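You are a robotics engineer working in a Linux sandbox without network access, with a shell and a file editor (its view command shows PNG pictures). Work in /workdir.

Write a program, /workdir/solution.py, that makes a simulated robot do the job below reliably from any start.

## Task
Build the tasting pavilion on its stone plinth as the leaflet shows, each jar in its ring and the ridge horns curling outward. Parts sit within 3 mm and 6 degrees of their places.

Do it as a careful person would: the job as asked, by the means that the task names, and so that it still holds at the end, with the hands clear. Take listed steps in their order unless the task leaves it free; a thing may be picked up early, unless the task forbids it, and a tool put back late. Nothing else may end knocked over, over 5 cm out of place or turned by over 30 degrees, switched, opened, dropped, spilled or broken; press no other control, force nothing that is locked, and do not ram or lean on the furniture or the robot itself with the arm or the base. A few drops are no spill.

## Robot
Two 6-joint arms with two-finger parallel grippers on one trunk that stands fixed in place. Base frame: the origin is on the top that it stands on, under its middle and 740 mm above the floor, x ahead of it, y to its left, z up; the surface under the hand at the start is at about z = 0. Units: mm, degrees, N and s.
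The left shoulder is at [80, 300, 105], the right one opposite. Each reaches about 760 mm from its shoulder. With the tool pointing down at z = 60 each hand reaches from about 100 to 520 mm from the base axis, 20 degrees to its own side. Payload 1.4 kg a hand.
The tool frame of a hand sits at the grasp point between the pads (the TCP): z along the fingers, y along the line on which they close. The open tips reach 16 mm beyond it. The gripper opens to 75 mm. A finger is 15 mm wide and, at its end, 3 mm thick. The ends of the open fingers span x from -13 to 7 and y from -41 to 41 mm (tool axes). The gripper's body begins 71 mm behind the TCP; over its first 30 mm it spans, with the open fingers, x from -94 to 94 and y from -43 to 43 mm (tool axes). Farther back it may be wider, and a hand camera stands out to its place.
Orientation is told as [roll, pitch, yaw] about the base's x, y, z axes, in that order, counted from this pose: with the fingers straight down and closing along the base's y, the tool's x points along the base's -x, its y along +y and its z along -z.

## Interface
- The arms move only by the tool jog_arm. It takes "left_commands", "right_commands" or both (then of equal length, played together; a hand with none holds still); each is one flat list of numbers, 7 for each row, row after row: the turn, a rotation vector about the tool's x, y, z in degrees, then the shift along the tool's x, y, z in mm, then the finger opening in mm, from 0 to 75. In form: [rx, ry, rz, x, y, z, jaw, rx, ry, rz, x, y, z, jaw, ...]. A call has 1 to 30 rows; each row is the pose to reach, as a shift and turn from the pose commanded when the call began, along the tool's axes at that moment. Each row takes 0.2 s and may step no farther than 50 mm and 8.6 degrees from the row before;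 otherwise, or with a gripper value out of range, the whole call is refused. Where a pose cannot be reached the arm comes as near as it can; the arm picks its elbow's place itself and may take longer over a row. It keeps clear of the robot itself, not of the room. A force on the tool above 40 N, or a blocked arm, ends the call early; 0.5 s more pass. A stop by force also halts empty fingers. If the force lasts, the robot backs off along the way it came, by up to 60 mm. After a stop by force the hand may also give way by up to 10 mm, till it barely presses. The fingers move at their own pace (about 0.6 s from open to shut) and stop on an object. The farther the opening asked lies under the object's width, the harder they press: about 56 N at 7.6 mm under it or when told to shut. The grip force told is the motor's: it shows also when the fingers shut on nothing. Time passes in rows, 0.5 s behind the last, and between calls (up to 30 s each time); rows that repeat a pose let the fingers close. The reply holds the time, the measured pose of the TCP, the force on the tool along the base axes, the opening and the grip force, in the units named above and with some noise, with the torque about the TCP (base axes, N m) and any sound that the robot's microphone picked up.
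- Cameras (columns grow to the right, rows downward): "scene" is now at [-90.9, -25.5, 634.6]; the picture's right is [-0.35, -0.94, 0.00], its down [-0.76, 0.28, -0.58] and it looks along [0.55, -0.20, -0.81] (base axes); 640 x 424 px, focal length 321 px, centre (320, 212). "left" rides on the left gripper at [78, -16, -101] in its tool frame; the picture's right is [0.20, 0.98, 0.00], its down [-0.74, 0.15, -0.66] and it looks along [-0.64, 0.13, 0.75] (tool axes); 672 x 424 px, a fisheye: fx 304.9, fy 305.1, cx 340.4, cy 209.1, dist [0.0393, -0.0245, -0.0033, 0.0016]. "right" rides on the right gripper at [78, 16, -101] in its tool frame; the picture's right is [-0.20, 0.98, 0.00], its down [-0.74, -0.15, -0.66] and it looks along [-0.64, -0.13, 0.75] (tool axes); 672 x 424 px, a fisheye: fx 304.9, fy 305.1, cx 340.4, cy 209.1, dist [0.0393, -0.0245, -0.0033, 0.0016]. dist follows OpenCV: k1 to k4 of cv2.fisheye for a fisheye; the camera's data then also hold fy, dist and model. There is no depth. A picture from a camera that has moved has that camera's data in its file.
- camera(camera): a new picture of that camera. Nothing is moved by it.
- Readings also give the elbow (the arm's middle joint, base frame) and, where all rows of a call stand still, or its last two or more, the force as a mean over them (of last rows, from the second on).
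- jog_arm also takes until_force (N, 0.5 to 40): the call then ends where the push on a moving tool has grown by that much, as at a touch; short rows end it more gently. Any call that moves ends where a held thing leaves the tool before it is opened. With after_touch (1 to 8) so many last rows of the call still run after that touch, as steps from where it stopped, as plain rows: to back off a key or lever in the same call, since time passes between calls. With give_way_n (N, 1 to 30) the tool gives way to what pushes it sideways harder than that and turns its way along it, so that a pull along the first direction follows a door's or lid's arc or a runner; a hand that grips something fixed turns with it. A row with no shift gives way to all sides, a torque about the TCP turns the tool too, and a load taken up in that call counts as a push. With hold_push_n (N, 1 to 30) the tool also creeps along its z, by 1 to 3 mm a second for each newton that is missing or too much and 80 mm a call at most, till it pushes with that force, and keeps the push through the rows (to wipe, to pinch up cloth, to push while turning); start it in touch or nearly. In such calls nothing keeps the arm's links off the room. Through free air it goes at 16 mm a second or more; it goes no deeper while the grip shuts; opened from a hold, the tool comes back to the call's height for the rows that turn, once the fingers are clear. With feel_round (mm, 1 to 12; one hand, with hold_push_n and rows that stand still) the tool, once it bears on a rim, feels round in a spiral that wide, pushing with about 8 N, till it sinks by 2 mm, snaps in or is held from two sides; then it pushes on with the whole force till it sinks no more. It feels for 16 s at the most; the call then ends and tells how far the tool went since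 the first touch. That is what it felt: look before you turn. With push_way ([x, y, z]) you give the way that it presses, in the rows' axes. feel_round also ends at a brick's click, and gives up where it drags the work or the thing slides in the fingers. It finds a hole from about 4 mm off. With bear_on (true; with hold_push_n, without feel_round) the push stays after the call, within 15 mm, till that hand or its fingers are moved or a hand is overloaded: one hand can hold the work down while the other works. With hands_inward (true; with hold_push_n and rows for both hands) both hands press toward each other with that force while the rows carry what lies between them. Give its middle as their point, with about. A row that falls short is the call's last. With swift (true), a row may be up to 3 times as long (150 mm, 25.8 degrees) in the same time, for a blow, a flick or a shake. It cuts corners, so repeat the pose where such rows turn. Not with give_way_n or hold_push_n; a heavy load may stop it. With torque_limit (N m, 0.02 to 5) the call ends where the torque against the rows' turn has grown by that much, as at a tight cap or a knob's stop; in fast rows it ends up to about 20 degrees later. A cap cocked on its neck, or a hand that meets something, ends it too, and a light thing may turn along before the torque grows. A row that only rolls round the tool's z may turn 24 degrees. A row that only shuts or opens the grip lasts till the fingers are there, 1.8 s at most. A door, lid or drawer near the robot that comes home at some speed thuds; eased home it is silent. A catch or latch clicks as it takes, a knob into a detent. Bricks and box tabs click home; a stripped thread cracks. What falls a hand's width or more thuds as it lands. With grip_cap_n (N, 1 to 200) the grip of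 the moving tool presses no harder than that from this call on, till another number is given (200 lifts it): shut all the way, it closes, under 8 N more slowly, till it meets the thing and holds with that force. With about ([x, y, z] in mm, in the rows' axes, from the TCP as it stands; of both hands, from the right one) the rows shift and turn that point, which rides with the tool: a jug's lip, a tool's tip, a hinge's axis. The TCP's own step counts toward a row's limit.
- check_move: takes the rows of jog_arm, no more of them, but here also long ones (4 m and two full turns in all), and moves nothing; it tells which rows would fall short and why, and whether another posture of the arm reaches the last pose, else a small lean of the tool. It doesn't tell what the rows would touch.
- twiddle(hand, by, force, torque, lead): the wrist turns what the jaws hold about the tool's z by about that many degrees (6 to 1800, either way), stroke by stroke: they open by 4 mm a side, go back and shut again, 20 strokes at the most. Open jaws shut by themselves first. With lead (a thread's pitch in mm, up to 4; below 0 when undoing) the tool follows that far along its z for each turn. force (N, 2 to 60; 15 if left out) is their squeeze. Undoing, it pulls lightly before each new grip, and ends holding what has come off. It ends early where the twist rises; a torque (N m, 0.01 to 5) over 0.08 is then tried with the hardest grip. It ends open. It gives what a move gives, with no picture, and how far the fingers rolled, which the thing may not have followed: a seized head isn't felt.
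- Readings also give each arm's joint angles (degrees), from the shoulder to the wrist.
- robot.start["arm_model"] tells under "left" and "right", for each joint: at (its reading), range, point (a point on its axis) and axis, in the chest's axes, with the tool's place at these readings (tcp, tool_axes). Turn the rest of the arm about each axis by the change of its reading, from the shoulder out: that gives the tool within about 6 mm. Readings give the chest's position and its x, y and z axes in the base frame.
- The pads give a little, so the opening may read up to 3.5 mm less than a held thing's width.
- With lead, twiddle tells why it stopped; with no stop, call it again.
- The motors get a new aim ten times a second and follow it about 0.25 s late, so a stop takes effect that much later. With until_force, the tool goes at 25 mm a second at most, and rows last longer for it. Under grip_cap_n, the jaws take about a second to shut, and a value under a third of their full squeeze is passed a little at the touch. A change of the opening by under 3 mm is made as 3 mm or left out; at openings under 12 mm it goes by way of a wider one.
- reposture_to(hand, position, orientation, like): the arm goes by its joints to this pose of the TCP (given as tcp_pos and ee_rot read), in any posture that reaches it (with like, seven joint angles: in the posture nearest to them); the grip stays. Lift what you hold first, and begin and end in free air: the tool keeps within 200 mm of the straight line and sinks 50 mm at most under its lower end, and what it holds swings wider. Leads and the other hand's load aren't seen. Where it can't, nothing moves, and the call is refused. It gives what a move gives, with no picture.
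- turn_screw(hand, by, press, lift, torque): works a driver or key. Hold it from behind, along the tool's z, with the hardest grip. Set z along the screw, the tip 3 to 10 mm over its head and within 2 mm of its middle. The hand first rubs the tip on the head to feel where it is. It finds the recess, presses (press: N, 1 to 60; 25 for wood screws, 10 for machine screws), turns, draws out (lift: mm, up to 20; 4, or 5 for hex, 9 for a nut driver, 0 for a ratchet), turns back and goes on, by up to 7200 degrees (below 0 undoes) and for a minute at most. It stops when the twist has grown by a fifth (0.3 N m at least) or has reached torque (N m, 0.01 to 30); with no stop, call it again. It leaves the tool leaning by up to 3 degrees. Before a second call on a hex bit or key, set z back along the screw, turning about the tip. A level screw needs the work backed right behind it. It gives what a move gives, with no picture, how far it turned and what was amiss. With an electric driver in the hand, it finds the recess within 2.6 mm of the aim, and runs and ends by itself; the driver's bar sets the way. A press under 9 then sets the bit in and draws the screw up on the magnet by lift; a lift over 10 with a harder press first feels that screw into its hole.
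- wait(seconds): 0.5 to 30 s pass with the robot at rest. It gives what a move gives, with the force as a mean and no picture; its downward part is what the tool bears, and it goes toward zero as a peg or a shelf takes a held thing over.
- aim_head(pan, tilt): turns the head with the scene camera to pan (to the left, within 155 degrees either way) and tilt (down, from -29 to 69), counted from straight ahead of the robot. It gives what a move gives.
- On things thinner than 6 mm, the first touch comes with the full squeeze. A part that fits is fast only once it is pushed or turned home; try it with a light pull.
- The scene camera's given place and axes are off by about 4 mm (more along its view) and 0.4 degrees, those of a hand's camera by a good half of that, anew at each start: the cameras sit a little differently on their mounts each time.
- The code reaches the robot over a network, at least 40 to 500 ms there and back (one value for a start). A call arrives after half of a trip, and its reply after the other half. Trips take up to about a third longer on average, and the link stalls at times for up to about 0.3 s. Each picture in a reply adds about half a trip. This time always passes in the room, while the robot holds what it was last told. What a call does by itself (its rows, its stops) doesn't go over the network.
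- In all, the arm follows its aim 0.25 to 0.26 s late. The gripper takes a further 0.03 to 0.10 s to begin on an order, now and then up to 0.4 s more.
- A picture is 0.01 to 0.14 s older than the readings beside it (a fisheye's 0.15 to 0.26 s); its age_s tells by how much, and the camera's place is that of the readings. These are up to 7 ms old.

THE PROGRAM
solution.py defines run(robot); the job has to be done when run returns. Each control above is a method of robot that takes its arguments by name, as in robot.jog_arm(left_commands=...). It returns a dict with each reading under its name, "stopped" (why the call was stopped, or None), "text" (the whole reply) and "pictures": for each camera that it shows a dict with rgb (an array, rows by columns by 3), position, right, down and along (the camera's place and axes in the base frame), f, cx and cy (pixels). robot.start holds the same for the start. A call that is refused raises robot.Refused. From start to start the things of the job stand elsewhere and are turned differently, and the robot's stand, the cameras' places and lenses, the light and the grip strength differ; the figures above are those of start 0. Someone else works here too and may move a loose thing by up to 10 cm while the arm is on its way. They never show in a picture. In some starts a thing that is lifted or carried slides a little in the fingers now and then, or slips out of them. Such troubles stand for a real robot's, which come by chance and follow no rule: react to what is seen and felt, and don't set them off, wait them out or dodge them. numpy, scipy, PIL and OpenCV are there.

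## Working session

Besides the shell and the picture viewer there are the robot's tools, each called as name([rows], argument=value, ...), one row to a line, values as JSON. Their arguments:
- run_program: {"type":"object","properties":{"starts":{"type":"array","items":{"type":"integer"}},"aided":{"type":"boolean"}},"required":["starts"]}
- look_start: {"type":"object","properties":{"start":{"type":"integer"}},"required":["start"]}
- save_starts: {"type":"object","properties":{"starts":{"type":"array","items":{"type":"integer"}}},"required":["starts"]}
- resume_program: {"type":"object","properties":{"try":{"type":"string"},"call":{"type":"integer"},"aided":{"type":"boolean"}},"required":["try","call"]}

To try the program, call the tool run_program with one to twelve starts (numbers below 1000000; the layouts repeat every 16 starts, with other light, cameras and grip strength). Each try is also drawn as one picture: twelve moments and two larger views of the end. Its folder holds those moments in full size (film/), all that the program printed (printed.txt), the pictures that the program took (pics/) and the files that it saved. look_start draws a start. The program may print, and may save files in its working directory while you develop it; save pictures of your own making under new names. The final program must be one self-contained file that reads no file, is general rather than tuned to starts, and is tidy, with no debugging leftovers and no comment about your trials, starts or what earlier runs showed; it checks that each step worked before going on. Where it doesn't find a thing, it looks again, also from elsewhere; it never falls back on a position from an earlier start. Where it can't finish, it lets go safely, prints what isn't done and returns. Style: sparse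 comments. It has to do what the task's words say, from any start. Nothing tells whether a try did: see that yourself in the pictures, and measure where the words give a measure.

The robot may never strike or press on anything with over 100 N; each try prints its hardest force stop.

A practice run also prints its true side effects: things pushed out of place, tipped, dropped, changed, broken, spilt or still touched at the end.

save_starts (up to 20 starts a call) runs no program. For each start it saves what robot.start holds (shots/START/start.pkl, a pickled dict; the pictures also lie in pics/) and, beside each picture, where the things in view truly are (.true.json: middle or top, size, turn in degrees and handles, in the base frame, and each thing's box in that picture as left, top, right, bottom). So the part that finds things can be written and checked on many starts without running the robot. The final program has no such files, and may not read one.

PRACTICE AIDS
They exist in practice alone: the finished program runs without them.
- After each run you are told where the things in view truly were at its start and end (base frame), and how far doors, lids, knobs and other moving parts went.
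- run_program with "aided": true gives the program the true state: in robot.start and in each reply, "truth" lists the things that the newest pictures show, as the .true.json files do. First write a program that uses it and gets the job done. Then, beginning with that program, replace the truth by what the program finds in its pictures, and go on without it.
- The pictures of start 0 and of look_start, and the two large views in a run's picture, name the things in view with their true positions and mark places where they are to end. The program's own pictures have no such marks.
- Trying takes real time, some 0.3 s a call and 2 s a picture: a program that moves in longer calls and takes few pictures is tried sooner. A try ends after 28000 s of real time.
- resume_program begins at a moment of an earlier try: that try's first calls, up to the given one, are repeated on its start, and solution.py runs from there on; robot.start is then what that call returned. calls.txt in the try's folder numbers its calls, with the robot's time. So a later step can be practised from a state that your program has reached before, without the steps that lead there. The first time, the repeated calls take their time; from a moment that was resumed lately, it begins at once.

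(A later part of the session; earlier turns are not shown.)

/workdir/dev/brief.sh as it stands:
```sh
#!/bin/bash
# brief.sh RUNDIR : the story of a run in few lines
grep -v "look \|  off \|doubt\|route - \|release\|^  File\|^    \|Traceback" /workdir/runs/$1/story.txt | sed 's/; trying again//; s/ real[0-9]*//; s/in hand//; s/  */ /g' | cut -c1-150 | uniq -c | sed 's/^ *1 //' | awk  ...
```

```bash
cd /workdir && cat src/h_build.py
```

```text
# ---------------------------------------------------------------- the job

STEPS = ('red jar', 'green jar', 'post', 'long beam', 'short beam', 'wide roof', 'steep roof', 'horn', 'sign')


def misfit(kind, pose, wanted):
    """Distance and angle between two poses of a part, whichever way round it fits."""
    count = 360 if 'jar' in kind else FOLDS.get(kind, 2)
    middle = shift(*SHAPES[kind].middle)
    off = amount(inv(wanted @ turn(Z, np.arange(count) * 360 / count) @ middle) @ pose @ middle)
    best = off[norm(off[:, 3:], axis=1).argmin()]
    return np.array([norm(best[:3]), norm(best[3:])])


def sits(body, seat, within=(2.6, 5.5)):
    return (misfit(body.kind, body.pose(), seat.pose()) < within).all()


class Builder:
    def __init__(self, robot):
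        self.world = World(robot)
        self.hands = Hands(self.world)
        self.plan = self.hands.plan
        self.placed, self.missing = {}, {}

    def survey(self):
        world, hands, pictures = self.world, self.hands, self.world.robot.start['pictures']
        views = [world.picture(world.head, pictures['scene'])]
        for arm in world.arms:
            world.fit_fingers(world.picture(arm, pictures[arm.name]))
            hands.sync(arm)
            hands.follow(arm, [arm.q, np.r_[arm.q[0], PARKS[arm.name][1:]]])
        views.append(world.picture(world.head))
        for arm in world.arms:
            hands.follow(arm, [arm.q, PARKS[arm.name]])
        views.append(world.picture(world.head))
        for body in world.bodies:
            if body.local is None:
                world.find(body, views)
        world.map_table(views)

    def calibrate(self, arm, targets):
        """Looks at the targets from the postures whose errors are least known."""
        world = self.world
        for k, target in enumerate(targets):
            point = carry(target.pose(), target.shape.middle[None])[0]
            q, _ = self.plan.vantages(arm, point, (200, 340), (0, 62))
            q = q[abs(q[:, 4] - 90) < 50]
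            gaps = self.plan.clearance(arm, q, 75., within=(70., 52., 32.)[min(k, 2)])
            margin = max(gaps.max(initial=0) - 2, 30)
            q = RANDOM.permutation(q[gaps > margin])[:40]
            if len(q):
                merit = [arm.doubt(angles, target) for angles in q] if k else -abs(q[:, 4:] - (90, 0)).sum(1)
                with suppress(Trouble):
                    self.hands.go(arm, q[np.argmax(merit)], min(margin, 50))
                    view = world.look(arm, [target])
                    if k < 3:
                        world.fit_fingers(view)
        self.hands.retire()

    # ------------------------------------------------------------ finding things again

    def overlook(self, point, *without):
        """A view of a point from above by a free hand, if one can get there."""
        world, hands = self.world, self.hands
        for arm in sorted(world.arms, key=lambda arm: abs(point[1] - 300 * arm.side) + RANDOM.normal(0, 100)):
            q, eyes = self.plan.vantages(arm, point, (230, 330), *(((0, 50), 0) if point[2] < 30 else ((0, 100), 60)))
            for i in RANDOM.permutation(len(q))[:0 if arm.held else 80]:
                if self.plan.clearance(arm, q[i], arm.jaw, within=36.)[0] > 35 and world.shows(eyes[i], point, *without):
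                    with suppress(Trouble):
                        hands.go(arm, q[i], 25.)
                        return world.look(arm, without)

    def guesses(self, body, near):
        """Places at which to look for a thing, the likeliest first."""
        world = self.world
        for within in 170., 900.:
            self.hands.retire()
            if world.find(body, [world.look(world.head)], near, within, fallen=True):
                place, body.local = place_of(body.pose()), None
                yield place
            yield near
        yield from sorted(itertools.product((170, 360, 550), range(-660, 340, 190), [0]), key=lambda p: norm(p - near))

    def regain(self, body, near, seat=None):
        """Finds a thing that was moved or has fallen, unless it is in the seat after all."""
        world = self.world
        self.placed.pop(body, None)
        arm = min(world.arms, key=lambda arm: norm(place_of(arm.pose()) - near))
        if seat and seat.parent:
            body.put(seat.parent, seat.local, IN_SEAT)
            body.depth = seat.depth
            for _ in range(2):
                view = self.overlook(carry(body.pose(), body.shape.middle[None])[0], body)
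                if view and view.matches[body].used:
                    return
        body.parent = body.local = None
        if world.find(body, [world.look(arm)], near, 130., fallen=True):
            return
        for place in self.guesses(body, near):
            view = self.overlook(np.array([place[0], place[1], 10.]))
            if view and world.find(body, [view], place, 200., fallen=True):
                return
        raise Lost(f'the {body.kind} was not found')

    def take_stock(self):
        """Finds what has slipped from a hand or was missed at its place."""
        for arm in self.world.arms:
            body = arm.held
            if body and not self.holding(arm, body.grip):
                print(f'the {body.kind} has slipped from the fingers')
                seat = body.bound_for
                near = place_of(body.pose())
                self.missing[body] = near, seat if seat and norm(place_of(seat.pose()) - near) < 40 else None
                arm.held = body.grip = body.parent = body.local = None
        for body in list(self.missing):
            self.regain(body, *self.missing[body])
            del self.missing[body]
        if not any(arm.held for arm in self.world.arms):
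            self.review()

    def review(self):
        """Looks over the table for things that have been moved, and returns those that it finds anew."""
        world, moved = self.world, []
        view = world.look(world.head)
        for body, match in view.matches.items():
            if body.parent is None and match.size > 20 and not match.used and body.local[2, 2] > .9:
                was = body.local
                if world.find(body, [view], place_of(was), 130.):
                    moved.append(body)
                else:
                    body.put(None, was, 3 * ON_TABLE)
        return moved

    # ------------------------------------------------------------ one part

    def watch(self, body, hold):
        """Checks that the part lies where the hand is going."""
        matches = self.world.look(hold.arm, [body, body.root()]).matches
        match = matches[body]
        if match.size > 15 and not match.used:
            raise Missing(body if matches[body.root()].used else body.root())
        if (misfit(body.kind, body.pose(), hold.seat.pose()) > 8).any():
            raise Trouble(f'the {body.kind} has moved')
        hold.seat = body.seat()
        return match.used

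    def take(self, body, hold):
        hands, arm, grip = self.hands, hold.arm, hold.grip
        hands.park(self.world.other(arm))
        hands.grip(arm, grip.opening)
        for short in 90., 0.:
            hands.reach(arm, hold.clear(), short)
            seen = self.watch(body, hold)
        try:
            hands.glide(arm, hold.clear(.4), step=4.)
            if not (self.watch(body, hold) or seen):
                raise Missing(body)
            hands.glide(arm, hold.tool(), step=3.)
            for _ in range(3):
                if norm(place_of(hold.tool()) - place_of(arm.pose())) > (.8 if body.kind == 'horn' else 1.5):
                    hands.glide(arm, hold.clear(.3), hold.tool(), step=3.)
            if carry(body.pose(), body.shape.corners)[:, 2].max() < 10:
                hands.glide(arm, shift(z=-2.8) @ hold.tool(), step=2.)
            local = inv(arm.pose()) @ body.pose()
            hands.grip(arm, 0)
            if not self.holding(arm, grip):
                raise Trouble(f'the fingers missed the {body.kind}')
        except Trouble:
            hands.grip(arm, grip.opening)
            hands.glide(arm, hold.clear(), partly=True)
            raise
        nominal = inv(hold.fold @ grip.pose)
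        slide = amount(inv(PADS) @ local @ inv(nominal) @ PADS) * (1, 0, 1, 0, 1, 0)
        sd = (1.2, 1.2, 1.2, 5, 2.5, 3) if body.kind == 'horn' and grip.width > 10 else IN_HAND
        body.put(arm, PADS @ motion(slide) @ inv(PADS) @ nominal, sd, PADS)
        arm.held, body.grip = body, Grip(inv(body.local), grip.width, grip.opening)
        body.bound_for = hold.seat
        self.placed.pop(body, None)
        self.lift(body, hold)
        self.world.look(arm, [body])
        body.grip.pose = inv(body.local)

    def lift(self, body, hold):
        """Draws the part out of the seat from where it is, till the readings show it clear."""
        arm, clear = hold.arm, hold.seat.depth + HOVER
        for extra in 0, 6, 12:
            height = self.offset(body, hold, 0)[1]
            if height > clear + 2:
                return
            way = hold.seat.way(hold.lean, np.linspace(height, clear + RUN_UP + extra, 4))
            self.hands.glide(arm, *way[1:] @ inv(way[0]) @ arm.pose(), step=4., partly=True)
        if self.offset(body, hold, 0)[1] < clear - 1:
            self.release(body, hold)
            raise Trouble(f'the {body.kind} does not come free')

    @staticmethod
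    def holding(arm, grip):
        return max(grip.width - 5.5, 1.8) < arm.jaw < grip.width + 3.5

    def inspect(self, body, hold, source):
        """Looks at the part in the hand and at its seat, and tells whether the part looks as believed."""
        base = hold.seat.parent and hold.seat.parent.root()
        matches = self.world.look(source, [body, hold.seat.parent, base]).matches
        if base and matches[base].size > 100 and not matches[base].used and base in self.review():
            raise Trouble(f'the {base.kind} has moved')
        slid = amount(inv(PADS) @ body.local @ body.grip.pose @ PADS)
        body.grip.pose = inv(body.local)
        if norm(slid[:3]) > 3 or norm(slid[3:]) > 4:
            self.plan.check(body, hold)
            if hold.cost == np.inf:
                raise Trouble(f'the {body.kind} slid in the fingers')
        return matches[body].used or matches[body].size < 20

    @staticmethod
    def offset(body, hold, height):
        """How far the part's foot is beside its way into the seat, and how high it is."""
        foot = body.shape.corners[body.shape.corners[:, 2] < 3]
        wanted, higher = hold.seat.way(hold.lean, [height, height + 1])
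        off = carry(inv(wanted) @ body.pose(), foot) - carry(hold.fold, foot)
        up = unit(place_of(inv(wanted) @ higher))
        return norm(off - np.outer(off @ up, up), axis=1).max(), height + (off @ up).mean()

    def peer(self, body, hold):
        """Lets the other hand's camera look across the line of sight of this one's."""
        world, arm = self.world, self.world.other(hold.arm)
        point = carry(body.pose(), body.shape.middle[None] * (1, 1, .5))[0]
        q, eyes = self.plan.vantages(arm, point, (170, 420), (0, 100), 90, 6000)
        sight, own = unit(point - place_of(eyes)), unit(point - place_of(hold.arm.eye()))
        merit = abs(sight @ own) + norm(point - place_of(eyes), axis=1) / 400 + abs(sight[:, 2] + .3) / 2
        load, tries = carry(body.pose(), body.shape.cloud), 0
        for i in np.argsort(merit + abs(q[:, 5]) / 900)[:400]:
            centres, radii = (np.concatenate(part) for part in zip(*arm.spheres(q[i])))
            if self.plan.clearance(arm, q[i], arm.jaw, within=26.)[0] < 25 or (cdist(load, centres) - radii).min() < 25:
                continue
            if world.shows(eyes[i], point, body):
                tries += 1
                with suppress(NoPath):
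                    self.hands.go(arm, q[i])
                    try:
                        return self.inspect(body, hold, arm)
                    finally:
                        self.hands.park(arm)
                if tries > 2:
                    return

    def wiggle(self, body, hold, height):
        """Presses the part lightly into its seat while circling and twisting it a little."""
        angles = np.arange(1, 17) * np.pi / 4
        twist = min(4., 115 / norm(body.shape.corners[body.shape.corners[:, 2] < 3], axis=1).max())
        part = hold.seat.way(hold.lean, height)
        sway = shift(1.5 * np.cos(angles), 1.5 * np.sin(angles)) @ turn(Z, twist * np.sin(angles / 2))
        self.hands.glide(hold.arm, *part @ sway @ inv(part) @ hold.tool(height), hold.tool(height), step=6.)

    def lower(self, body, hold):
        """Lets the part down by stages, with a wiggle where it sticks."""
        hands, arm, seat = self.hands, hold.arm, hold.seat
        top, wiggles = seat.depth + HOVER, 0
        for aim in np.linspace(top, -.8, int(np.ceil(top / 8)) + 1)[1:]:
            hands.glide(arm, hold.tool(aim), step=2.5)
            side, height = self.offset(body, hold, aim)
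            while seat.parent and height > aim + 3.2:
                wiggles += 1
                if wiggles > 2 or side > 6:
                    raise Jammed(f'the {body.kind} did not go in')
                self.wiggle(body, hold, height - 3)
                side, height = self.offset(body, hold, aim)
        for _ in range(2):
            if self.offset(body, hold, 0)[1] > .4:
                hands.glide(arm, hold.tool(-1.5), step=2.5)
        if seat.parent:
            arm.strain()
            self.world.look(arm, [body, seat.parent])
            if self.offset(body, hold, 0)[1] > max(2.5, .3 * seat.depth):
                raise Jammed(f'the {body.kind} did not go home')

    def give(self, body, hold):
        world, hands, arm, seat = self.world, self.hands, hold.arm, hold.seat
        top = seat.depth + HOVER
        body.bound_for = seat
        hands.park(world.other(arm))
        for short in 60., 0.:
            hands.reach(arm, hold.tool(top + RUN_UP), short)
            seen = self.inspect(body, hold, arm)
        if seat.parent and not seen:
            body.loosen(3.)
            raise Trouble(f'the {body.kind} does not lie in the fingers as it did')
        try:
            if seat.parent:
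                hands.glide(arm, hold.tool(top + 3), step=3.)
                self.inspect(body, hold, world.head)
                self.inspect(body, hold, arm)
                self.peer(body, hold)
            for _ in range(6):
                if self.offset(body, hold, top)[0] < (.5 if seat.parent else 2):
                    break
                hands.glide(arm, hold.tool(top + RUN_UP), hold.tool(top), step=3.)
            self.lower(body, hold)
        except Trouble:
            if self.holding(arm, body.grip):
                self.lift(body, hold)
            arm.unsettle()
            raise
        self.release(body, hold)

    def release(self, body, hold):
        hands, arm, seat = self.hands, hold.arm, hold.seat
        arm.held = body.grip = None
        sd = IN_SEAT if seat.parent else ON_TABLE * ((6, 6, 1, 1, 1, 20) if isinstance(seat, Tipple) else 1)
        body.put(seat.parent, seat.local @ hold.fold, sd)
        body.depth = seat.depth
        self.missing[body] = place_of(body.pose()), body.seat()
        hands.grip(arm, hold.grip.opening)
        if isinstance(seat, (Slot, Tipple)):
            hands.glide(arm, hold.last(), step=2., partly=True)
        hands.glide(arm, hold.clear(.3), hold.clear(), step=4., partly=True)
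        arm.unsettle()
        for source in arm, self.world.head:
            match = self.world.look(source, [body, seat.parent]).matches[body]
            if match.used and match.size > 12:
                del self.missing[body]
                return

    def choose(self, bodies, seats, regrip):
        """The one of these parts that is easiest to bring to one of the seats, with its route."""
        options = []
        for body in sorted(bodies, key=lambda body: body.grip is None):
            if body.grip:
                with suppress(Trouble):
                    if not regrip:
                        return body, self.plan.route(body, seats)
                return body, self.plan.route(body, self.plan.stops(body))
            with suppress(Trouble):
                holds = self.plan.route(body, seats)
                astray = body.parent is not None and body.parent is not self.world.rack
                options.append((sum(hold.cost + LEG for hold in holds) - 99 * astray, len(options), body, holds))
        if not options:
            raise Trouble(f'no way to bring the {bodies[0].kind}')
        return min(options)[2:]

    def bring(self, bodies, seats, done):
        """Moves one of the parts toward the seats till it is `done`, starting afresh after each trouble."""
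        troubles, failures = 0, self.plan.failures
        failures.clear()
        for _ in range(40):
            body = hold = None
            try:
                self.take_stock()
                for body in bodies:
                    if body.known() and not body.grip and done(body):
                        return body
                body, (take, give, *later) = self.choose(bodies, seats, regrip=troubles > 2)
                hold = take or give
                if take:
                    self.take(body, take)
                    failures[take.arm, take.grip] += .5
                    troubles = 0
                else:
                    self.give(body, give)
                    for hold in later[:1]:
                        failures[hold.arm, hold.grip] += .5
            except Lost:
                raise
            except Trouble as trouble:
                print(f'{trouble}; trying again')
                troubles += 1
                if isinstance(trouble, Missing):
                    self.missing[trouble.body] = place_of(trouble.body.pose()), trouble.body.seat()
                elif hold:
                    failures[hold.arm, hold.grip] += 1
                if isinstance(trouble, Jammed):
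                    body.loosen(.2)
        raise Lost(f'the {bodies[0].kind} would not go into its place')

    def fill(self, kind, goal):
        spare = [body for body in self.world.all(kind) if body not in self.placed]
        self.placed[self.bring(spare, [goal], lambda body: sits(body, goal))] = goal

    # ------------------------------------------------------------ the whole

    def walled_in(self, body, kind):
        """Whether the body could not be taken once the parts of that kind are in their places."""
        parts = self.world.all(kind)
        saved = [(part.parent, part.local) for part in parts]
        for part, goal in zip(parts, goals(self.world, kind)):
            part.parent, part.local = goal.parent, goal.local
        free = self.plan.can_take(body)
        for part, state in zip(parts, saved):
            part.parent, part.local = state
        return not free

    def make_room(self, kind):
        """Moves later parts aside while they can still be reached."""
        plinth = place_of(self.world.plinth.pose())
        for body in self.world.bodies:
            if body.kind in STEPS[STEPS.index(kind) + 1:] and body.parent is None and self.walled_in(body, kind):
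                was = place_of(body.pose())
                if norm(was - plinth) < 300 and self.plan.can_take(body):
                    self.bring([body], self.plan.stops(body, 300.), lambda body: norm(place_of(body.pose()) - was) > 30)

    def prepare(self):
        world = self.world
        self.survey()
        for body in world.bodies:
            if not body.known() and body is not world.leaflet:
                self.regain(body, np.array([350., -150, 0]))
        right, left = world.arms
        self.calibrate(right, [world.plinth] * 4 + [world.rack, world.all('wide roof')[0], world.plinth])
        self.calibrate(left, [world.rack, world.plinth] * 3)

    def audit(self):
        """Looks at the pavilion from several sides, and returns the parts that are not seen in their places."""
        world, views = self.world, []
        for point in carry(world.plinth.pose(), np.array([(HALL, 0, 265), (-82, 0, 45), (HALL, 0, 265)])):
            views.append(self.overlook(point, *self.placed))
            self.hands.retire()
        views.append(world.look(world.head))
        wrong = []
        for body, goal in self.placed.items():
            seen = [view.matches[body].used for view in views if view and body in view.matches
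                    and view.matches[body].size > 20]
            if not sits(body, goal, (3, 6)) or len(seen) > 1 and not any(seen):
                wrong.append(body)
        return wrong

    def build(self):
        for kind in STEPS:
            self.make_room(kind)
            for goal in goals(self.world, kind):
                self.fill(kind, goal)
        for last in False, True:
            wrong = self.audit()
            loose = {body: self.placed.pop(body) for body in wrong if body.kind in ('horn', 'sign')}
            if last or not loose:
                return wrong
            for body, goal in loose.items():
                self.missing[body] = place_of(body.pose()), body.seat()
            for body, goal in loose.items():
                self.fill(body.kind, goal)

    def stand_back(self):
        """Sets down whatever is still held, and takes the hands clear."""
        self.missing.clear()
        for arm in self.world.arms:
            with suppress(Trouble):
                if arm.held:
                    self.bring([arm.held], self.plan.stops(arm.held), lambda body: True)
        self.hands.retire()


def run(robot):
    builder = Builder(robot)
    try:
        builder.prepare()
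        wrong = builder.build()
        print('Not seen in place: ' + ', '.join(body.kind for body in wrong) if wrong else 'The pavilion is built.')
    except Trouble as trouble:
        left = [body.kind for body in builder.world.bodies if body.kind in STEPS and body not in builder.placed]
        print(f'Stopped: {trouble}. Not done: {", ".join(sorted(left, key=STEPS.index))}.')
    builder.stand_back()
```

run_program(starts=[49,51,52,59,63,41])

```text
start 49: the program ran to its end; ended at 1564 s after 759 calls; force stops 0; side effects: none; picture: runs/018_start49/film.png
truly, at the start (base frame, mm): teak post middle [183.0, 133.0, 79.0], turned -67.0 degrees; teak post middle [207.0, 78.0, 79.0], turned -67.0 degrees; teak post middle [230.0, 22.0, 79.0], turned -67.0 degrees; teak post middle [253.0, -33.0, 79.0], turned -67.0 degrees; jam tasting jar middle [456.0, -680.0, 32.0], turned -173.0 degrees; choco tasting jar middle [662.0, -479.0, 32.0], turned -90.0 degrees; long beam middle [383.0, -9.0, 6.0], turned 75.0 degrees; long beam middle [511.0, -271.0, 6.0], turned -68.0 degrees; short beam middle [510.0, 73.0, 6.0], turned -68.0 degrees; short beam middle [416.0, 211.0, 6.0], turned -118.0 degrees; wide roof middle [193.0, -551.0, 31.0], turned -78.0 degrees; steep roof middle [444.0, -501.0, 37.0], turned -116.0 degrees; ridge horn middle [192.0, -16.0, 27.0], turned -67.0 degrees; ridge horn middle [213.0, -66.0, 27.0], turned -67.0 degrees; tasting sign middle [146.0, 85.0, 35.0], turned -67.0 degrees; stone plinth middle [307.0, -250.0, 21.0], turned -90.0 degrees
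truly, at the end (base frame, mm): teak post middle [272.0, -180.0, 89.0], turned -180.0 degrees; teak post middle [272.0, -320.0, 89.0], turned 180.0 degrees; teak post middle [368.0, -180.0, 89.0], turned -90.0 degrees; teak post middle [368.0, -320.0, 89.0], turned -90.0 degrees; jam tasting jar middle [321.0, -223.0, 52.0], turned -125.0 degrees; choco tasting jar middle [320.0, -277.0, 52.0], turned -44.0 degrees; long beam middle [369.0, -250.0, 141.0], turned 90.0 degrees; long beam middle [271.0, -250.0, 141.0], turned 90.0 degrees; wide roof middle [321.0, -249.0, 168.0], turned -90.0 degrees; steep roof middle [321.0, -249.0, 224.0], turned -90.0 degrees; ridge horn middle [322.0, -220.0, 266.0], turned 90.0 degrees; ridge horn middle [321.0, -279.0, 266.0], turned -88.0 degrees; tasting sign middle [225.0, -250.0, 45.0], turned -90.0 degrees
DONE 759 1563.2 1517 ['The pavilion is built.']

start 51: the program ran to its end; ended at 1691 s after 699 calls; force stops 0; side effects: none; picture: runs/018_start51/film.png
truly, at the start (base frame, mm): teak post middle [178.0, 86.0, 79.0], turned -72.0 degrees; teak post middle [197.0, 29.0, 79.0], turned -72.0 degrees; teak post middle [215.0, -28.0, 79.0], turned -72.0 degrees; teak post middle [233.0, -85.0, 79.0], turned -72.0 degrees; jam tasting jar middle [413.0, -427.0, 32.0], turned 136.0 degrees; choco tasting jar middle [539.0, -323.0, 32.0], turned -171.0 degrees; long beam middle [172.0, 191.0, 6.0], turned -154.0 degrees; long beam middle [339.0, 35.0, 6.0], turned -92.0 degrees; short beam middle [380.0, -54.0, 6.0], turned 88.0 degrees; short beam middle [455.0, -297.0, 6.0], turned -78.0 degrees; wide roof middle [225.0, -656.0, 31.0], turned 137.0 degrees; steep roof middle [463.0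, -597.0, 37.0], turned 52.0 degrees; ridge horn middle [174.0, -63.0, 27.0], turned -72.0 degrees; ridge horn middle [190.0, -115.0, 27.0], turned -72.0 degrees; tasting sign middle [137.0, 41.0, 35.0], turned -72.0 degrees; stone plinth middle [257.0, -300.0, 21.0], turned -90.0 degrees
truly, at the end (base frame, mm): teak post middle [222.0, -230.0, 89.0], turned -180.0 degrees; teak post middle [222.0, -370.0, 89.0], turned -180.0 degrees; teak post middle [318.0, -230.0, 89.0], turned -90.0 degrees; jam tasting jar middle [270.0, -273.0, 52.0], turned 160.0 degrees; choco tasting jar middle [270.0, -327.0, 52.0], turned 129.0 degrees; wide roof middle [270.0, -299.0, 168.0], turned -90.0 degrees; steep roof middle [271.0, -299.0, 224.0], turned 90.0 degrees; ridge horn middle [302.0, 29.0, 4.0], turned -121.0 degrees; ridge horn middle [271.0, -270.0, 266.0], turned 90.0 degrees; tasting sign middle [137.0, 41.0, 35.0], turned -72.0 degrees
DONE 699 1691.4 1840 ['Stopped: the horn would not go into its place. Not done: horn, sign.']

start 52: the program ran to its end; ended at 896 s after 440 calls; force stops 0; side effects: none; picture: runs/018_start52/film.png
truly, at the start (base frame, mm): teak post middle [265.0, 108.0, 79.0], turned -92.0 degrees; teak post middle [263.0, 48.0, 79.0], turned -92.0 degrees; teak post middle [261.0, -12.0, 79.0], turned -92.0 degrees; teak post middle [260.0, -72.0, 79.0], turned -92.0 degrees; jam tasting jar middle [539.0, -675.0, 32.0], turned -168.0 degrees; choco tasting jar middle [547.0, -493.0, 32.0], turned 117.0 degrees; long beam middle [391.0, 15.0, 6.0], turned 72.0 degrees; long beam middle [221.0, 251.0, 6.0], turned -163.0 degrees; short beam middle [455.0, 35.0, 6.0], turned -89.0 degrees; short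 beam middle [511.0, 88.0, 6.0], turned -90.0 degrees; wide roof middle [324.0, -594.0, 31.0], turned -61.0 degrees; steep roof middle [501.0, -251.0, 37.0], turned -159.0 degrees; ridge horn middle [211.0, -31.0, 27.0], turned -92.0 degrees; ridge horn middle [209.0, -86.0, 27.0], turned -92.0 degrees; tasting sign middle [211.0, 80.0, 35.0], turned -92.0 degrees; stone plinth middle [307.0, -250.0, 21.0], turned -90.0 degrees
truly, at the end (base frame, mm): teak post middle [272.0, -180.0, 89.0], turned -179.0 degrees; teak post middle [275.0, -317.0, 91.0], turned 180.0 degrees; teak post middle [368.0, -180.0, 89.0], turned 180.0 degrees; teak post middle [368.0, -320.0, 89.0], turned 180.0 degrees; jam tasting jar middle [320.0, -222.0, 52.0], turned -110.0 degrees; choco tasting jar middle [320.0, -277.0, 52.0], turned 146.0 degrees; long beam middle [290.0, -246.0, 132.0], turned 80.0 degrees; long beam middle [368.0, -249.0, 141.0], turned 90.0 degrees; short beam middle [456.0, 35.0, 6.0], turned -89.0 degrees; short beam middle [511.0, 88.0, 6.0], turned -90.0 degrees; wide roof middle [324.0, -594.0, 31.0], turned -61.0 degrees; steep roof middle [501.0, -251.0, 37.0], turned -159.0 degrees; ridge horn middle [210.0, -31.0, 27.0], turned -92.0 degrees; ridge horn middle [209.0, -86.0, 27.0], turned -92.0 degrees; tasting sign middle [210.0, 80.0, 35.0], turned -92.0 degrees
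DONE 440 895.4 860 ['Stopped: the long beam would not go into its place. Not done: long beam, short beam, short beam, wide roof, steep roof, horn, horn, sign.']

start 59: the program ran to its end; ended at 838 s after 359 calls; force stops 0; side effects: none; picture: runs/018_start59/film.png
truly, at the start (base frame, mm): teak post middle [255.0, 172.0, 79.0], turned -91.0 degrees; teak post middle [253.0, 112.0, 79.0], turned -91.0 degrees; teak post middle [252.0, 52.0, 79.0], turned -91.0 degrees; teak post middle [250.0, -8.0, 79.0], turned -91.0 degrees; jam tasting jar middle [318.0, -431.0, 32.0], turned -128.0 degrees; choco tasting jar middle [468.0, -570.0, 32.0], turned 58.0 degrees; long beam middle [304.0, 39.0, 6.0], turned -91.0 degrees; long beam middle [103.0, -100.0, 6.0], turned 106.0 degrees; short beam middle [350.0, 154.0, 6.0], turned -87.0 degrees; short beam middle [498.0, -264.0, 6.0], turned -158.0 degrees; wide roof middle [144.0, -545.0, 31.0], turned -12.0 degrees; steep roof middle [445.0, -381.0, 37.0], turned -118.0 degrees; ridge horn middle [201.0, 33.0, 27.0], turned -91.0 degrees; ridge horn middle [200.0, -22.0, 27.0], turned -91.0 degrees; tasting sign middle [201.0, 143.0, 35.0], turned -91.0 degrees; leaflet middle [485.0, 132.0, 133.0], turned -92.0 degrees
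truly, at the end (base frame, mm): teak post middle [222.0, -320.0, 89.0], turned 180.0 degrees; teak post middle [222.0, -180.0, 89.0], turned -179.0 degrees; teak post middle [318.0, -180.0, 89.0], turned -180.0 degrees; teak post middle [318.0, -320.0, 89.0], turned -180.0 degrees; jam tasting jar middle [271.0, -223.0, 52.0], turned -97.0 degrees; choco tasting jar middle [270.0, -277.0, 52.0], turned 135.0 degrees; long beam middle [304.0, 39.0, 6.0], turned -91.0 degrees; long beam middle [318.0, -250.0, 141.0], turned 90.0 degrees; short beam middle [350.0, 154.0, 6.0], turned -87.0 degrees; short beam middle [498.0, -264.0, 6.0], turned -158.0 degrees; wide roof middle [144.0, -545.0, 31.0], turned -12.0 degrees; steep roof middle [445.0, -381.0, 37.0], turned -118.0 degrees; ridge horn middle [201.0, 32.0, 27.0], turned -91.0 degrees; ridge horn middle [200.0, -23.0, 27.0], turned -91.0 degrees; tasting sign middle [201.0, 143.0, 35.0], turned -91.0 degrees
DONE 359 837.5 815 ['Stopped: the long beam would not go into its place. Not done: long beam, short beam, short beam, wide roof, steep roof, horn, horn, sign.']

start 63: the program ran to its end; ended at 1455 s after 701 calls; force stops 0; side effects: none; picture: runs/018_start63/film.png
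truly, at the start (base frame, mm): teak post middle [356.0, 232.0, 79.0], turned -98.0 degrees; teak post middle [347.0, 172.0, 79.0], turned -98.0 degrees; teak post middle [339.0, 113.0, 79.0], turned -98.0 degrees; teak post middle [330.0, 54.0, 79.0], turned -98.0 degrees; jam tasting jar middle [498.0, -353.0, 32.0], turned 26.0 degrees; choco tasting jar middle [486.0, -547.0, 32.0], turned 5.0 degrees; long beam middle [110.0, 59.0, 6.0], turned 92.0 degrees; long beam middle [507.0, 255.0, 6.0], turned 81.0 degrees; short beam middle [431.0, 19.0, 6.0], turned -71.0 degrees; short beam middle [520.0, -52.0, 6.0], turned -110.0 degrees; wide roof middle [244.0, -476.0, 31.0], turned -164.0 degrees; steep roof middle [517.0, -209.0, 37.0], turned -179.0 degrees; ridge horn middle [286.0, 100.0, 27.0], turned -98.0 degrees; ridge horn middle [278.0, 46.0, 27.0], turned -98.0 degrees; tasting sign middle [299.0, 210.0, 35.0], turned -98.0 degrees; stone plinth middle [307.0, -200.0, 21.0], turned -90.0 degrees
truly, at the end (base frame, mm): teak post middle [272.0, -270.0, 89.0], turned -180.0 degrees; teak post middle [272.0, -130.0, 89.0], turned 180.0 degrees; teak post middle [368.0, -130.0, 89.0], turned -180.0 degrees; teak post middle [368.0, -270.0, 89.0], turned -180.0 degrees; jam tasting jar middle [319.0, -172.0, 52.0], turned 58.0 degrees; choco tasting jar middle [321.0, -227.0, 52.0], turned 50.0 degrees; long beam middle [368.0, -199.0, 141.0], turned 90.0 degrees; long beam middle [271.0, -200.0, 141.0], turned -90.0 degrees; short beam middle [320.0, -270.0, 153.0], turned -180.0 degrees; short beam middle [321.0, -130.0, 153.0], turned -180.0 degrees; wide roof middle [320.0, -200.0, 168.0], turned -90.0 degrees; steep roof middle [320.0, -200.0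, 224.0], turned 90.0 degrees; ridge horn middle [320.0, -230.0, 266.0], turned -90.0 degrees; ridge horn middle [320.0, -171.0, 266.0], turned 89.0 degrees; tasting sign middle [225.0, -200.0, 45.0], turned -90.0 degrees
DONE 701 1455.0 1482 ['The pavilion is built.']

start 41: the program ran to its end; ended at 1601 s after 776 calls; force stops 0; side effects: none; picture: runs/018_start41/film.png
truly, at the start (base frame, mm): teak post middle [251.0, 180.0, 79.0], turned -110.0 degrees; teak post middle [231.0, 124.0, 79.0], turned -110.0 degrees; teak post middle [211.0, 67.0, 79.0], turned -110.0 degrees; teak post middle [191.0, 11.0, 79.0], turned -110.0 degrees; jam tasting jar middle [433.0, -509.0, 32.0], turned 42.0 degrees; choco tasting jar middle [413.0, -413.0, 32.0], turned 22.0 degrees; long beam middle [308.0, 122.0, 6.0], turned -91.0 degrees; long beam middle [354.0, 50.0, 6.0], turned -94.0 degrees; short beam middle [397.0, 127.0, 6.0], turned -89.0 degrees; short beam middle [454.0, 3.0, 6.0], turned 94.0 degrees; wide roof middle [231.0, -523.0, 31.0], turned -100.0 degrees; steep roof middle [469.0, -256.0, 37.0], turned -141.0 degrees; ridge horn middle [157.0, 65.0, 27.0], turned -110.0 degrees; ridge horn middle [138.0, 13.0, 27.0], turned -110.0 degrees; tasting sign middle [191.0, 170.0, 35.0], turned -110.0 degrees; stone plinth middle [257.0, -200.0, 21.0], turned -90.0 degrees
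truly, at the end (base frame, mm): teak post middle [222.0, -130.0, 89.0], turned -180.0 degrees; teak post middle [222.0, -270.0, 89.0], turned -179.0 degrees; jam tasting jar middle [270.0, -172.0, 52.0], turned 83.0 degrees; choco tasting jar middle [270.0, -226.0, 52.0], turned 108.0 degrees; wide roof middle [270.0, -200.0, 168.0], turned -90.0 degrees; steep roof middle [271.0, -200.0, 224.0], turned -90.0 degrees; ridge horn middle [271.0, -170.0, 266.0], turned 90.0 degrees; ridge horn middle [270.0, -229.0, 266.0], turned -91.0 degrees; tasting sign middle [175.0, -199.0, 45.0], turned -90.0 degrees
DONE 776 1601.2 1561 ['The pavilion is built.']
```

```bash
cd /workdir && for s in 49 51 52 59 63 41; do echo "#### $s"; grep -v "^ *$" runs/018_start$s/printed.txt | sort | uniq -c | sort -rn | head -12; done; cat dev/short.sh dev/part.sh
```

```text
#### 49
      1 DONE 759 1563.2 1517 ['The pavilion is built.']
#### 51
      1 DONE 699 1691.4 1840 ['Stopped: the horn would not go into its place. Not done: horn, sign.']
#### 52
      1 DONE 440 895.4 860 ['Stopped: the long beam would not go into its place. Not done: long beam, short beam, short beam, wide roof, steep roof, horn, horn, sign.']
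#### 59
      1 DONE 359 837.5 815 ['Stopped: the long beam would not go into its place. Not done: long beam, short beam, short beam, wide roof, steep roof, horn, horn, sign.']
#### 63
      1 DONE 701 1455.0 1482 ['The pavilion is built.']
#### 41
      1 DONE 776 1601.2 1561 ['The pavilion is built.']
#!/bin/bash
# short.sh RUNDIR : only the steps that had trouble
/workdir/dev/brief.sh $1 | sed 's/ route[^|]*|//g; s/ took[^|]*|/ T/g; s/ put |/ P/g; s/the [a-z]* [a-z]* did/did/g; s/the [a-z]* did/did/g; s/\[[^]]*\]//g; s/  */ /g' | grep -v "^== [a-z ]* n[0-9]* t[0-9]* |\( T P\)*$" | cut -c1-${2:-330} | grep .
#!/bin/bash
# part.sh RUNDIR nCALL LINES
grep -A$3 "^==.* n$2 " /workdir/runs/$1/story.txt | grep -v "scene $" | cut -c1-130 | sed 's/[a-z]\{3,4\} \?!([^)]*)$/!/; s/  */ /g; s/off h//; s/side //; s/look \([0-9]*\) n[0-9]* \(.\)[a-z]*/L\1\2/; s/; trying again//; s/0\././g' | tr '\n' '|'; echo
```

```bash
cd /workdir && cat src/f_plan.py src/g_act.py
```

```text
# ---------------------------------------------------------------- planning

MARGIN = 16.
HOVER, RUN_UP = 4., 9.
CRUISE = 88.
LEG = 3.
PARKS = {'right': np.array([-110., 5, 50, 75, 90, 0]), 'left': np.array([95., -15, 70, 75, 90, 0])}


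def between(a, b, step):
    count = max(1, int(np.ceil(abs(b - a).max() / step)))
    return a + (b - a) * np.arange(1, count + 1)[:, None] / count


class Hold:
    """One way for an arm to have a part at a seat. `exit` is the shift that takes the open hand clear."""

    def __init__(self, arm, grip, fold, seat, lean, cost):
        self.arm, self.grip, self.fold = arm, grip, fold
        self.seat, self.lean, self.cost = seat, lean, cost
        self.exit = None

    def tool(self, heights=0.):
        return self.seat.way(self.lean, heights) @ self.fold @ self.grip.pose

    def last(self):
        return self.seat.last(self.lean, self.fold @ self.grip.pose, self.grip.opening)

    def clear(self, share=1.):
        return self.last() @ shift(*self.exit * share)


class Planner:
    def __init__(self, world):
        self.world, self.failures = world, Counter()

    def clearance(self, arm, q, opening, without=(), load=None, within=MARGIN + 8, fingers=True, alone=False):
        """Least distance from everything at each row of joint angles; load is (shape, pose in the tool).

        With `alone`, the other arm counts as parked.
        """
        world, q, other = self.world, np.atleast_2d(q), self.world.other(arm)
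        if not len(q):
            return np.zeros(0)
        column, upper, *groups = arm.spheres(q, opening)
        if not fingers:
            groups[-1] = groups[-1][0][:, -len(arm.hand):], groups[-1][1][-len(arm.hand):]
        if load:
            groups.append((carry(arm.pose(q) @ load[1], load[0].cloud), np.zeros(len(load[0].cloud))))
        centres = np.concatenate([c for c, _ in groups + [upper]], 1)
        radii = np.concatenate([r for _, r in groups + [upper]])
        out = np.minimum(centres[..., 2], world.wall() - centres[..., 0]) - radii
        gaps = world.gap(centres.reshape(-1, 3), np.tile(radii + within, len(q)), (*without, arm.held))
        out = np.minimum(out, gaps.reshape(out.shape) - radii).min(1)
        few = np.flatnonzero((radii > 14) | (np.arange(len(radii)) % 5 == 0))
        centres, radii = centres[:, few], radii[few]
        others = [(MAST[:, :3], MAST[:, 3])] + other.spheres(PARKS[other.name] if alone else None)
        points, sizes = (np.concatenate(part) for part in zip(*others))
        some = (sizes > 14) | (np.arange(len(sizes)) % 12 == 0)
        apart = cdist(centres.reshape(-1, 3), points[some]) - sizes[some]
        out = np.minimum(out, (apart.min(1).reshape(len(q), -1) - radii).min(1) - 6)
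        hand = slice(np.searchsorted(few, len(groups[0][1])), np.searchsorted(few, sum(len(r) for _, r in groups)))
        for (points, sizes), guard in (column, 20), (upper, 0):
            apart = norm(centres[:, hand, None] - points[:, None], axis=3) - sizes - radii[hand, None]
            out = np.minimum(out, apart.min((1, 2)) - guard)
        return np.minimum(out, within)

    def path(self, arm, goal, opening, margin=MARGIN):
        """Joint angles that lead to the goal; the margin shrinks near ends that lie close to something."""
        body = arm.held
        load = body and (body.shape, body.local)
        ends = np.array([arm.q, goal])
        tips, tight = place_of(arm.pose(ends)), self.clearance(arm, ends, opening, load=load)
        upright = np.cos(np.radians(TIPPING.get(body.kind, 180))) if body else -1
        if body:
            upright = min(upright, (arm.pose(ends) @ body.local)[:, 2, 2].min() - .05)

        def lowest(T):
            return np.minimum(T[:, 2, 3], carry(T @ body.local, body.shape.corners)[..., 2].min(1) if body else np.inf)

        floors = lowest(arm.pose(ends)) - 14
        least = min(arm.angles(arm.chain(ends)[5])[1].min(), 3) - .5

        def free(q):
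            for part in (q[::4], q) if len(q) > 8 else (q,):
                T = arm.pose(part)
                away = cdist(place_of(T), tips)
                need = np.minimum((np.minimum(tight - .5, tight * .7) + .15 * away).min(1), margin)
                if arm.angles(arm.chain(part)[5])[1].min() < least or body and (T @ body.local)[:, 2, 2].min() < upright:
                    return False
                ramps = floors + .6 * cdist(T[:, :2, 3], tips[:, :2])
                if (lowest(T) < np.minimum(ramps.min(1), CRUISE)).any():
                    return False
                if (self.clearance(arm, part, opening, load=load, within=margin + 1) < need).any():
                    return False
            return True

        def joined(a, b):
            return free(between(a, b, 1.3))

        if joined(*ends):
            return list(ends)
        trees = [[[end]] + [[end, q] for q in self.escapes(arm, end) if joined(end, q)] for end in ends]
        for a, b in itertools.product(*trees):
            if joined(a[-1], b[-1]):
                return self.shorten(a + b[::-1], joined)
        for attempt in range(900):
            if attempt % 3:
                q = ends[0] + (ends[1] - ends[0]) * RANDOM.random()
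                q = q + RANDOM.normal((0, -10, -6, 0, 0, 0), min(8 + attempt / 9, 22))
                q = q.clip((-999, -45, 35, -99, 35, -999), (999, 99, 999, 99, 145, 999))
            else:
                tree = min(trees, key=len)
                q = tree[RANDOM.integers(len(tree))][-1] + RANDOM.normal((0, -4, -4, 0, 0, 0), (3, 5, 5, 8, 6, 8))
            q = q.clip(*(arm.limits + (4, -4)).T)
            if not free(q[None]):
                continue
            links = []
            for tree in trees:
                for branch in sorted(tree, key=lambda b: norm(b[-1] - q))[:2]:
                    if joined(branch[-1], q):
                        tree.append(branch + [q])
                        links.append(tree[-1])
                        break
            if len(links) == 2:
                return self.shorten(links[0] + links[1][-2::-1], joined)
        raise NoPath('no free path')

    @staticmethod
    def escapes(arm, q):
        """Postures that draw the hand up and back from where it is."""
        T = arm.pose(q)
        wrist = place_of(T @ shift(-44, 0, -166)) - (60, 300 * arm.side, 0)
        across, at = unit(np.array([wrist[1], -wrist[0], 0])), shift(*place_of(T))
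        poses = [at @ motion([0, 0, up, *tilt * across]) @ inv(at) @ T @ shift(z=-back)
                 for back, up, tilt in ((0, 40, 0), (0, 110, 15), (45, 15, 0), (30, 70, 20))]
        return arm.solve(np.array(poses))[0].clip(*(arm.limits + (4, -4)).T)

    @staticmethod
    def shorten(path, joined):
        out, i = [path[0]], 0
        while i < len(path) - 1:
            i = next(j for j in range(len(path) - 1, i, -1) if j == i + 1 or joined(path[i], path[j]))
            out.append(path[i])
        for i, share in itertools.product(range(1, len(out) - 1), (.4, .2)):
            q = out[i] + share * ((out[i - 1] + out[i + 1]) / 2 - out[i])
            if joined(out[i - 1], q) and joined(q, out[i + 1]):
                out[i] = q
        return out

    def holds(self, body, seats, hands):
        """For each seat and each (arm, grip) in `hands`, the holds that the joints can reach, cheapest first."""
        count = FOLDS.get(body.kind, 2)
        folds = turn(Z, np.arange(count) * 360 / count)
        ways = [(k, lean) for k, seat in enumerate(seats) for lean in seat.leans]
        poses = np.array([seats[k].way(lean, [0, seats[k].depth + HOVER + RUN_UP]) for k, lean in ways])
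        tipples, out = np.array([isinstance(seats[k], Tipple) for k, _ in ways]), {}
        for j, (arm, grip) in enumerate(hands):
            q, room = arm.angles(poses[:, None] @ folds[:, None] @ grip.pose, arm.error[arm.JOINTS])
            room = room.min(-1)
            room[tipples[:, None] & (abs((poses[:, :1] @ folds @ grip.pose)[..., 2, 1]) < .6)] = -1
            room[carry(poses[:, :1] @ folds @ grip.pose, arm.hull)[..., 2].min(-1) < (-5 if grip is body.grip else 0)] = -1
            awkward = abs(q[..., 0, 4] - 90) / 60 + (q[..., 0, 5] / 90) ** 2
            for i, f in zip(*np.nonzero(room > (.3 if grip is body.grip else 1.5))):
                k, lean = ways[i]
                cost = grip.cost + seats[k].cost + 12 / max(room[i, f], 1) + (lean - seats[k].leans[0]) / 3
                cost += awkward[i, f] + 2 * self.failures[arm, grip]
                out.setdefault((k, j), []).append(Hold(arm, grip, folds[f], seats[k], lean, cost))
        return {key: sorted(holds, key=lambda hold: hold.cost) for key, holds in out.items()}

    def check(self, body, hold):
        """Adds to the cost where the hand has little room at the seat or on its way out."""
        saved = body.parent, body.local
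        body.parent, body.local = None, hold.seat.pose()
        hold.exit = np.zeros(3)
        hold.cost += self.tightness(body, hold)
        body.parent, body.local = saved

    def tightness(self, body, hold):
        arm, opening, last = hold.arm, hold.grip.opening, hold.last()
        q, room = arm.solve(np.array([last, *hold.tool(np.linspace(0, hold.seat.depth + HOVER + RUN_UP, 4))]))
        least = -.5 if hold.grip is body.grip else 1
        tips = self.clearance(arm, q, opening, [body], within=2., alone=True).min()
        if room.min() < least or tips < (-4 if hold.grip is body.grip else least):
            return np.inf
        slack = self.clearance(arm, q, opening, [body], within=15., fingers=False, alone=True).min()
        if slack < least:
            return np.inf
        up, back, lengths, best = last[2, :3], -np.eye(3)[2], np.arange(6, 55, 6), 0
        for way in unit(np.array([back, up + back, up, up * up[2] + back, (-1, 0, -1), (-1, 0, -.3)])):
            q, room = arm.solve(last @ shift(*np.outer(way, lengths)))
            gaps = self.clearance(arm, q, opening, within=MARGIN, alone=True)
            usable = np.cumprod((room > least) & (gaps > min(tips, least))) * (np.minimum(gaps, 8) + lengths / 20) * (lengths > 15)
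            if usable.max() > best + .3:
                best, hold.exit = usable.max(), way * lengths[usable.argmax()]
            if best > 10:
                break
        return 20 / max(slack, .5) + 8 / (best - 4.4) + 3 * (2 - tips) - 2.5 if best > 5 else np.inf

    def can_take(self, body):
        holds = self.holds(body, [body.seat()], [(arm, grip) for arm in self.world.arms for grip in GRIPS[body.kind]])
        for hold in sorted(itertools.chain(*holds.values()), key=lambda hold: hold.cost):
            self.check(body, hold)
            if hold.cost < 12:
                return True
        return False

    def route(self, body, goals):
        """The cheapest holds (take, give, take, give, ...) that lead to a goal, straight or by way of stops.

        Of a part that is in a hand already, the first take is None.
        """
        hands = [(arm, grip) for arm in self.world.arms for grip in GRIPS[body.kind]]
        if isinstance(body.parent, Arm):
            hands.append((body.parent, body.grip))
        best = None
        for detour in False, True:
            seats = [body.seat()] + goals + (self.stops(body) if detour else [])
            holds = {(k, j): options for (k, j), options in self.holds(body, seats, hands).items()
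                     if k or not isinstance(body.parent, Arm)}
            ends = np.array([0 if seat in goals else np.inf for seat in seats])
            best = self.cheapest(body, holds, ends, [seats.index(seat.rest) for seat in seats], len(hands), best)
            if best and best[0] < 20:
                break
        if best is None:
            raise Trouble(f'no way to move the {body.kind}')
        return best[1]

    def cheapest(self, body, holds, ends, after, hands, best):
        """Checks the holds of the cheapest chain from the first seat to an end, until one chain stands.

        A part that is let go at seat k is taken up again at seat after[k].
        """
        cost, held = np.full((len(ends), hands), np.inf), isinstance(body.parent, Arm)
        for key, options in holds.items():
            cost[key] = options[0].cost
        for _ in range(1500):
            togo = [ends]
            for _ in range(3):
                onward = (cost + togo[-1][:, None]).min(0)
                togo.append(np.minimum(togo[-1], (cost + onward).min(1)[after] + LEG))
            total = onward[-1] + LEG if held else togo[-1][0]
            if total >= (best[0] if best else np.inf):
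                break
            keys, seat = [], 0
            for ahead in togo[-2::-1]:
                if ends[seat]:
                    onward = (cost + ahead[:, None]).min(0)
                    hand = hands - 1 if held and not keys else (cost[seat] + onward).argmin()
                    keys += [(seat, hand), ((cost[:, hand] + ahead).argmin(), hand)]
                    seat = after[keys[-1][0]]
            fresh = [key for key in keys[-1:] + keys if key in holds and holds[key][0].exit is None]
            if not fresh:
                return total, [holds[key][0] if key in holds else None for key in keys]
            options = holds[fresh[0]]
            options[0].cost -= 1
            self.check(body, options[0])
            options.sort(key=lambda hold: hold.cost)
            cost[fresh[0]] = options[0].cost
        return best

    def stops(self, body, away=0.):
        """Places where a part can wait for another grip, at least `away` from the plinth's middle."""
        world, out = self.world, []
        if body.kind in RACKED:
            places, depth = RACKED[body.kind]
            taken = [place_of(b.local) for b in world.bodies if b.parent is world.rack and b is not body]
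            out += [Seat(world.rack, T @ turn(Z, yaw), depth) for yaw in range(0, 360, 90 if body.kind == 'horn' else 360)
                    for T in places if all(norm(place_of(T) - p) > 10 for p in taken)]
        for rest, period in rests(body.kind)[:2 if body.kind == 'horn' else 1]:
            spots = np.array([shift(x, y) @ turn(Z, yaw)
                              for x in range(140, 600, 40) for y in range(-600, 240, 40) for yaw in range(*period, 15)])
            cloud = carry(rest, body.shape.cloud)
            outline = carry(spots, cloud[cloud[:, 2] < 25][::3])
            gaps = world.gap(outline.reshape(-1, 3), 62., [body]).reshape(len(spots), -1).min(1)
            bases = cdist(outline.reshape(-1, 3), [(60, y, 0) for y in (-380, -300, -220, 220, 300)] + [(0, 0, 0)])
            ok = gaps > (35 if body.kind == 'horn' else 20)
            ok &= (bases.reshape(len(spots), -1).min(1) > (110 if body.kind == 'horn' else 75)) & world.on_table(outline).all(1)
            ok &= norm(place_of(spots) - place_of(world.plinth.pose()), axis=1) > away
            for i in RANDOM.permutation(np.flatnonzero(ok))[:700]:
                out.append(Seat(None, spots[i] @ rest, 12))
                out[-1].cost = (62 - gaps[i]) / 20
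                if body.kind == 'horn' or 'beam' in body.kind and abs(body.pose()[2, 2]) < .8:
                    out.append(Tipple(out[-1], spots[i] @ shift(cloud[:, 0].min())))
        return out

    def vantages(self, arm, point, distances, tilts, twist=0., count=1500):
        """Joint angles, with the eye's pose, from which the hand's camera sees a point clear of the fingers."""
        heading, tilt, distance, roll, across = (RANDOM.uniform(*ends, count) for ends in (
            (-180, 180), tilts, distances, (-twist, twist), (-twist / 200, twist / 200)))
        sight = carry(MOUNTS[arm.name], unit(np.c_[across, -.2 - abs(across) / 2, np.ones(count)]) * distance[:, None])
        T = shift(*point) @ pointing(heading, tilt) @ turn(Z, roll) @ shift(*-sight.T)
        q, room = arm.solve(T)
        return q[room > 7], (T @ MOUNTS[arm.name])[room > 7]


# ---------------------------------------------------------------- moving

def goals(world, kind):
    plinth = world.plinth
    top = SLAB + SHOULDER
    if kind in ('red jar', 'green jar'):
        return [Seat(plinth, shift(HALL, 27 if kind == 'red jar' else -27, SLAB), 7)]
    if kind == 'post':
        return [Seat(plinth, shift(x, y, SLAB), 22) for x, y in SOCKETS]
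    if kind == 'long beam':
        return [Seat(plinth, shift(HALL + x, 0, top), 24.5, (0, 2, 4, 6)) for x in (48, -48)]
    if kind == 'short beam':
        return [Seat(plinth, shift(HALL, y, top + 12) @ turn(Z, 90), 12.5) for y in (-70, 70)]
    if kind == 'wide roof':
        return [Seat(plinth, shift(HALL, 0, top + 24 - EAVE), EAVE + 1)]
    if kind == 'steep roof':
        return [Seat(world.all('wide roof')[0], shift(z=POCKET), 13)]
    if kind == 'horn':
        return [Seat(world.all('steep roof')[0], turn(Z, a) @ shift(0, -24, RIDGE), 11, (0, 3, 6)) for a in (0, 180)]
    return [Slot(plinth, shift(-82.4, 0, SLAB), 7.5, (21, 23))]


class Hands:
    def __init__(self, world):
        self.world, self.robot, self.plan = world, world.robot, Planner(world)

    def sync(self, arm):
        """Ties the robot's own command to the present pose, from which the rows are counted."""
        arm.aim, T = arm.q, arm.chain(arm.q)[5]
        angles = Rotation.from_matrix((T @ DOWN)[:3, :3]).as_euler('xyz', degrees=True)
        self.world.read(self.robot.reposture_to(hand=arm.name, position=place_of(T).tolist(),
                                                orientation=angles.tolist()))

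    @staticmethod
    def commands(arm, start, rows):
        steps = amount(inv(arm.chain(start)[5]) @ arm.chain(rows)[5])
        rows = np.c_[steps[:, 3:], steps[:, :3], np.full(len(rows), arm.opening)]
        return {arm.name + '_commands': rows.ravel().tolist()}

    def jog(self, arm, rows):
        """Afterwards the rows are counted from where the arm has got to, which takes up its sag."""
        for k in range(0, len(rows), 24):
            part = np.array(rows[k:k + 24])
            try:
                reply = self.robot.jog_arm(**self.commands(arm, arm.aim, part))
            except self.robot.Refused as refusal:
                raise Trouble(str(refusal)) from None
            self.world.read(reply)
            arm.aim = part[-1]
            behind = amount(inv(arm.chain(arm.q)[5]) @ arm.chain(arm.aim)[5])
            if reply['stopped'] or 'would meet' in reply['text'] or norm(behind[:3]) > 30 or norm(behind[3:]) > 7:
                arm.aim = arm.q
                raise Trouble(str(reply['stopped'] or 'the arm fell short'))
        arm.aim = arm.q

    def follow(self, arm, path, step=32.):
        """Runs through joint angles, slower where things are near and with a halt at each corner."""
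        rows, load = [], arm.held and (arm.held.shape, arm.held.local)
        for a, b in zip([arm.aim] + path[1:], path[1:]):
            q = np.vstack([a, between(a, b, .5)])
            T = arm.chain(q)[5]
            moves = amount(inv(T[:-1]) @ T[1:])
            gaps = np.repeat(self.plan.clearance(arm, q[::4], arm.jaw, load=load, within=30.), 4)[:len(moves)]
            pace = np.maximum(norm(moves[:, :3], axis=1), norm(moves[:, 3:], axis=1) * 4.5)
            time = np.r_[0, np.cumsum(pace / np.clip(gaps * 1.1, 7, step) + 1e-6)]
            count = int(np.ceil(time[-1]))
            shares = np.interp(np.arange(1, count + 1) * time[-1] / count, time, np.linspace(0, 1, len(q)))
            rows += list(a + (b - a) * shares[:, None]) + [b]
        self.jog(arm, rows)

    def go(self, arm, q, margin=MARGIN, short=0.):
        """Travels to the joint angles, or till the tool is `short` of its goal."""
        path = self.plan.path(arm, q, max(arm.jaw, arm.opening), margin)
        goal = place_of(arm.pose(q))
        while short and len(path) > 1:
            steps = between(path[-2], path.pop(), 1.)
            far = steps[norm(place_of(arm.pose(steps)) - goal, axis=1) > short]
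            if len(far):
                path.append(far[-1])
                break
        self.follow(arm, path)

    def reach(self, arm, T, short=0.):
        q, room = arm.solve(T)
        if room < -.5:
            raise Trouble('out of reach')
        if norm(amount(inv(arm.pose()) @ T) * (1, 1, 1, 3, 3, 3)) > 20:
            self.go(arm, q, short=short)
        elif not short:
            self.glide(arm, T, step=4.)

    def park(self, arm):
        q = PARKS[arm.name]
        if abs(arm.q - q).max() > 3:
            self.go(arm, q)

    def retire(self):
        for arm in self.world.arms * 3:
            with suppress(Trouble):
                self.park(arm)

    def glide(self, arm, *goals, step=5., partly=False):
        """Moves the tool along straight lines; with `partly`, as far as the joints allow."""
        poses = [arm.pose(arm.aim)]
        for goal in goals:
            move = amount(inv(poses[-1]) @ goal)
            count = max(1, int(np.ceil(max(norm(move[:3]), 3 * norm(move[3:])) / step)))
            poses += list(poses[-1] @ motion(np.outer(np.arange(1, count + 1) / count, move)))
        q, room = arm.solve(np.array(poses[1:] + poses[-1:]))
        reached = np.minimum.accumulate(room) > -1
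        if not (partly or reached.all()):
            raise Trouble('out of reach')
        self.jog(arm, q[reached])

    def grip(self, arm, opening):
        if opening != arm.opening:
            arm.opening = float(opening)
            for _ in range(3):
                with suppress(Trouble):
                    return self.jog(arm, [arm.aim] * 4)
```

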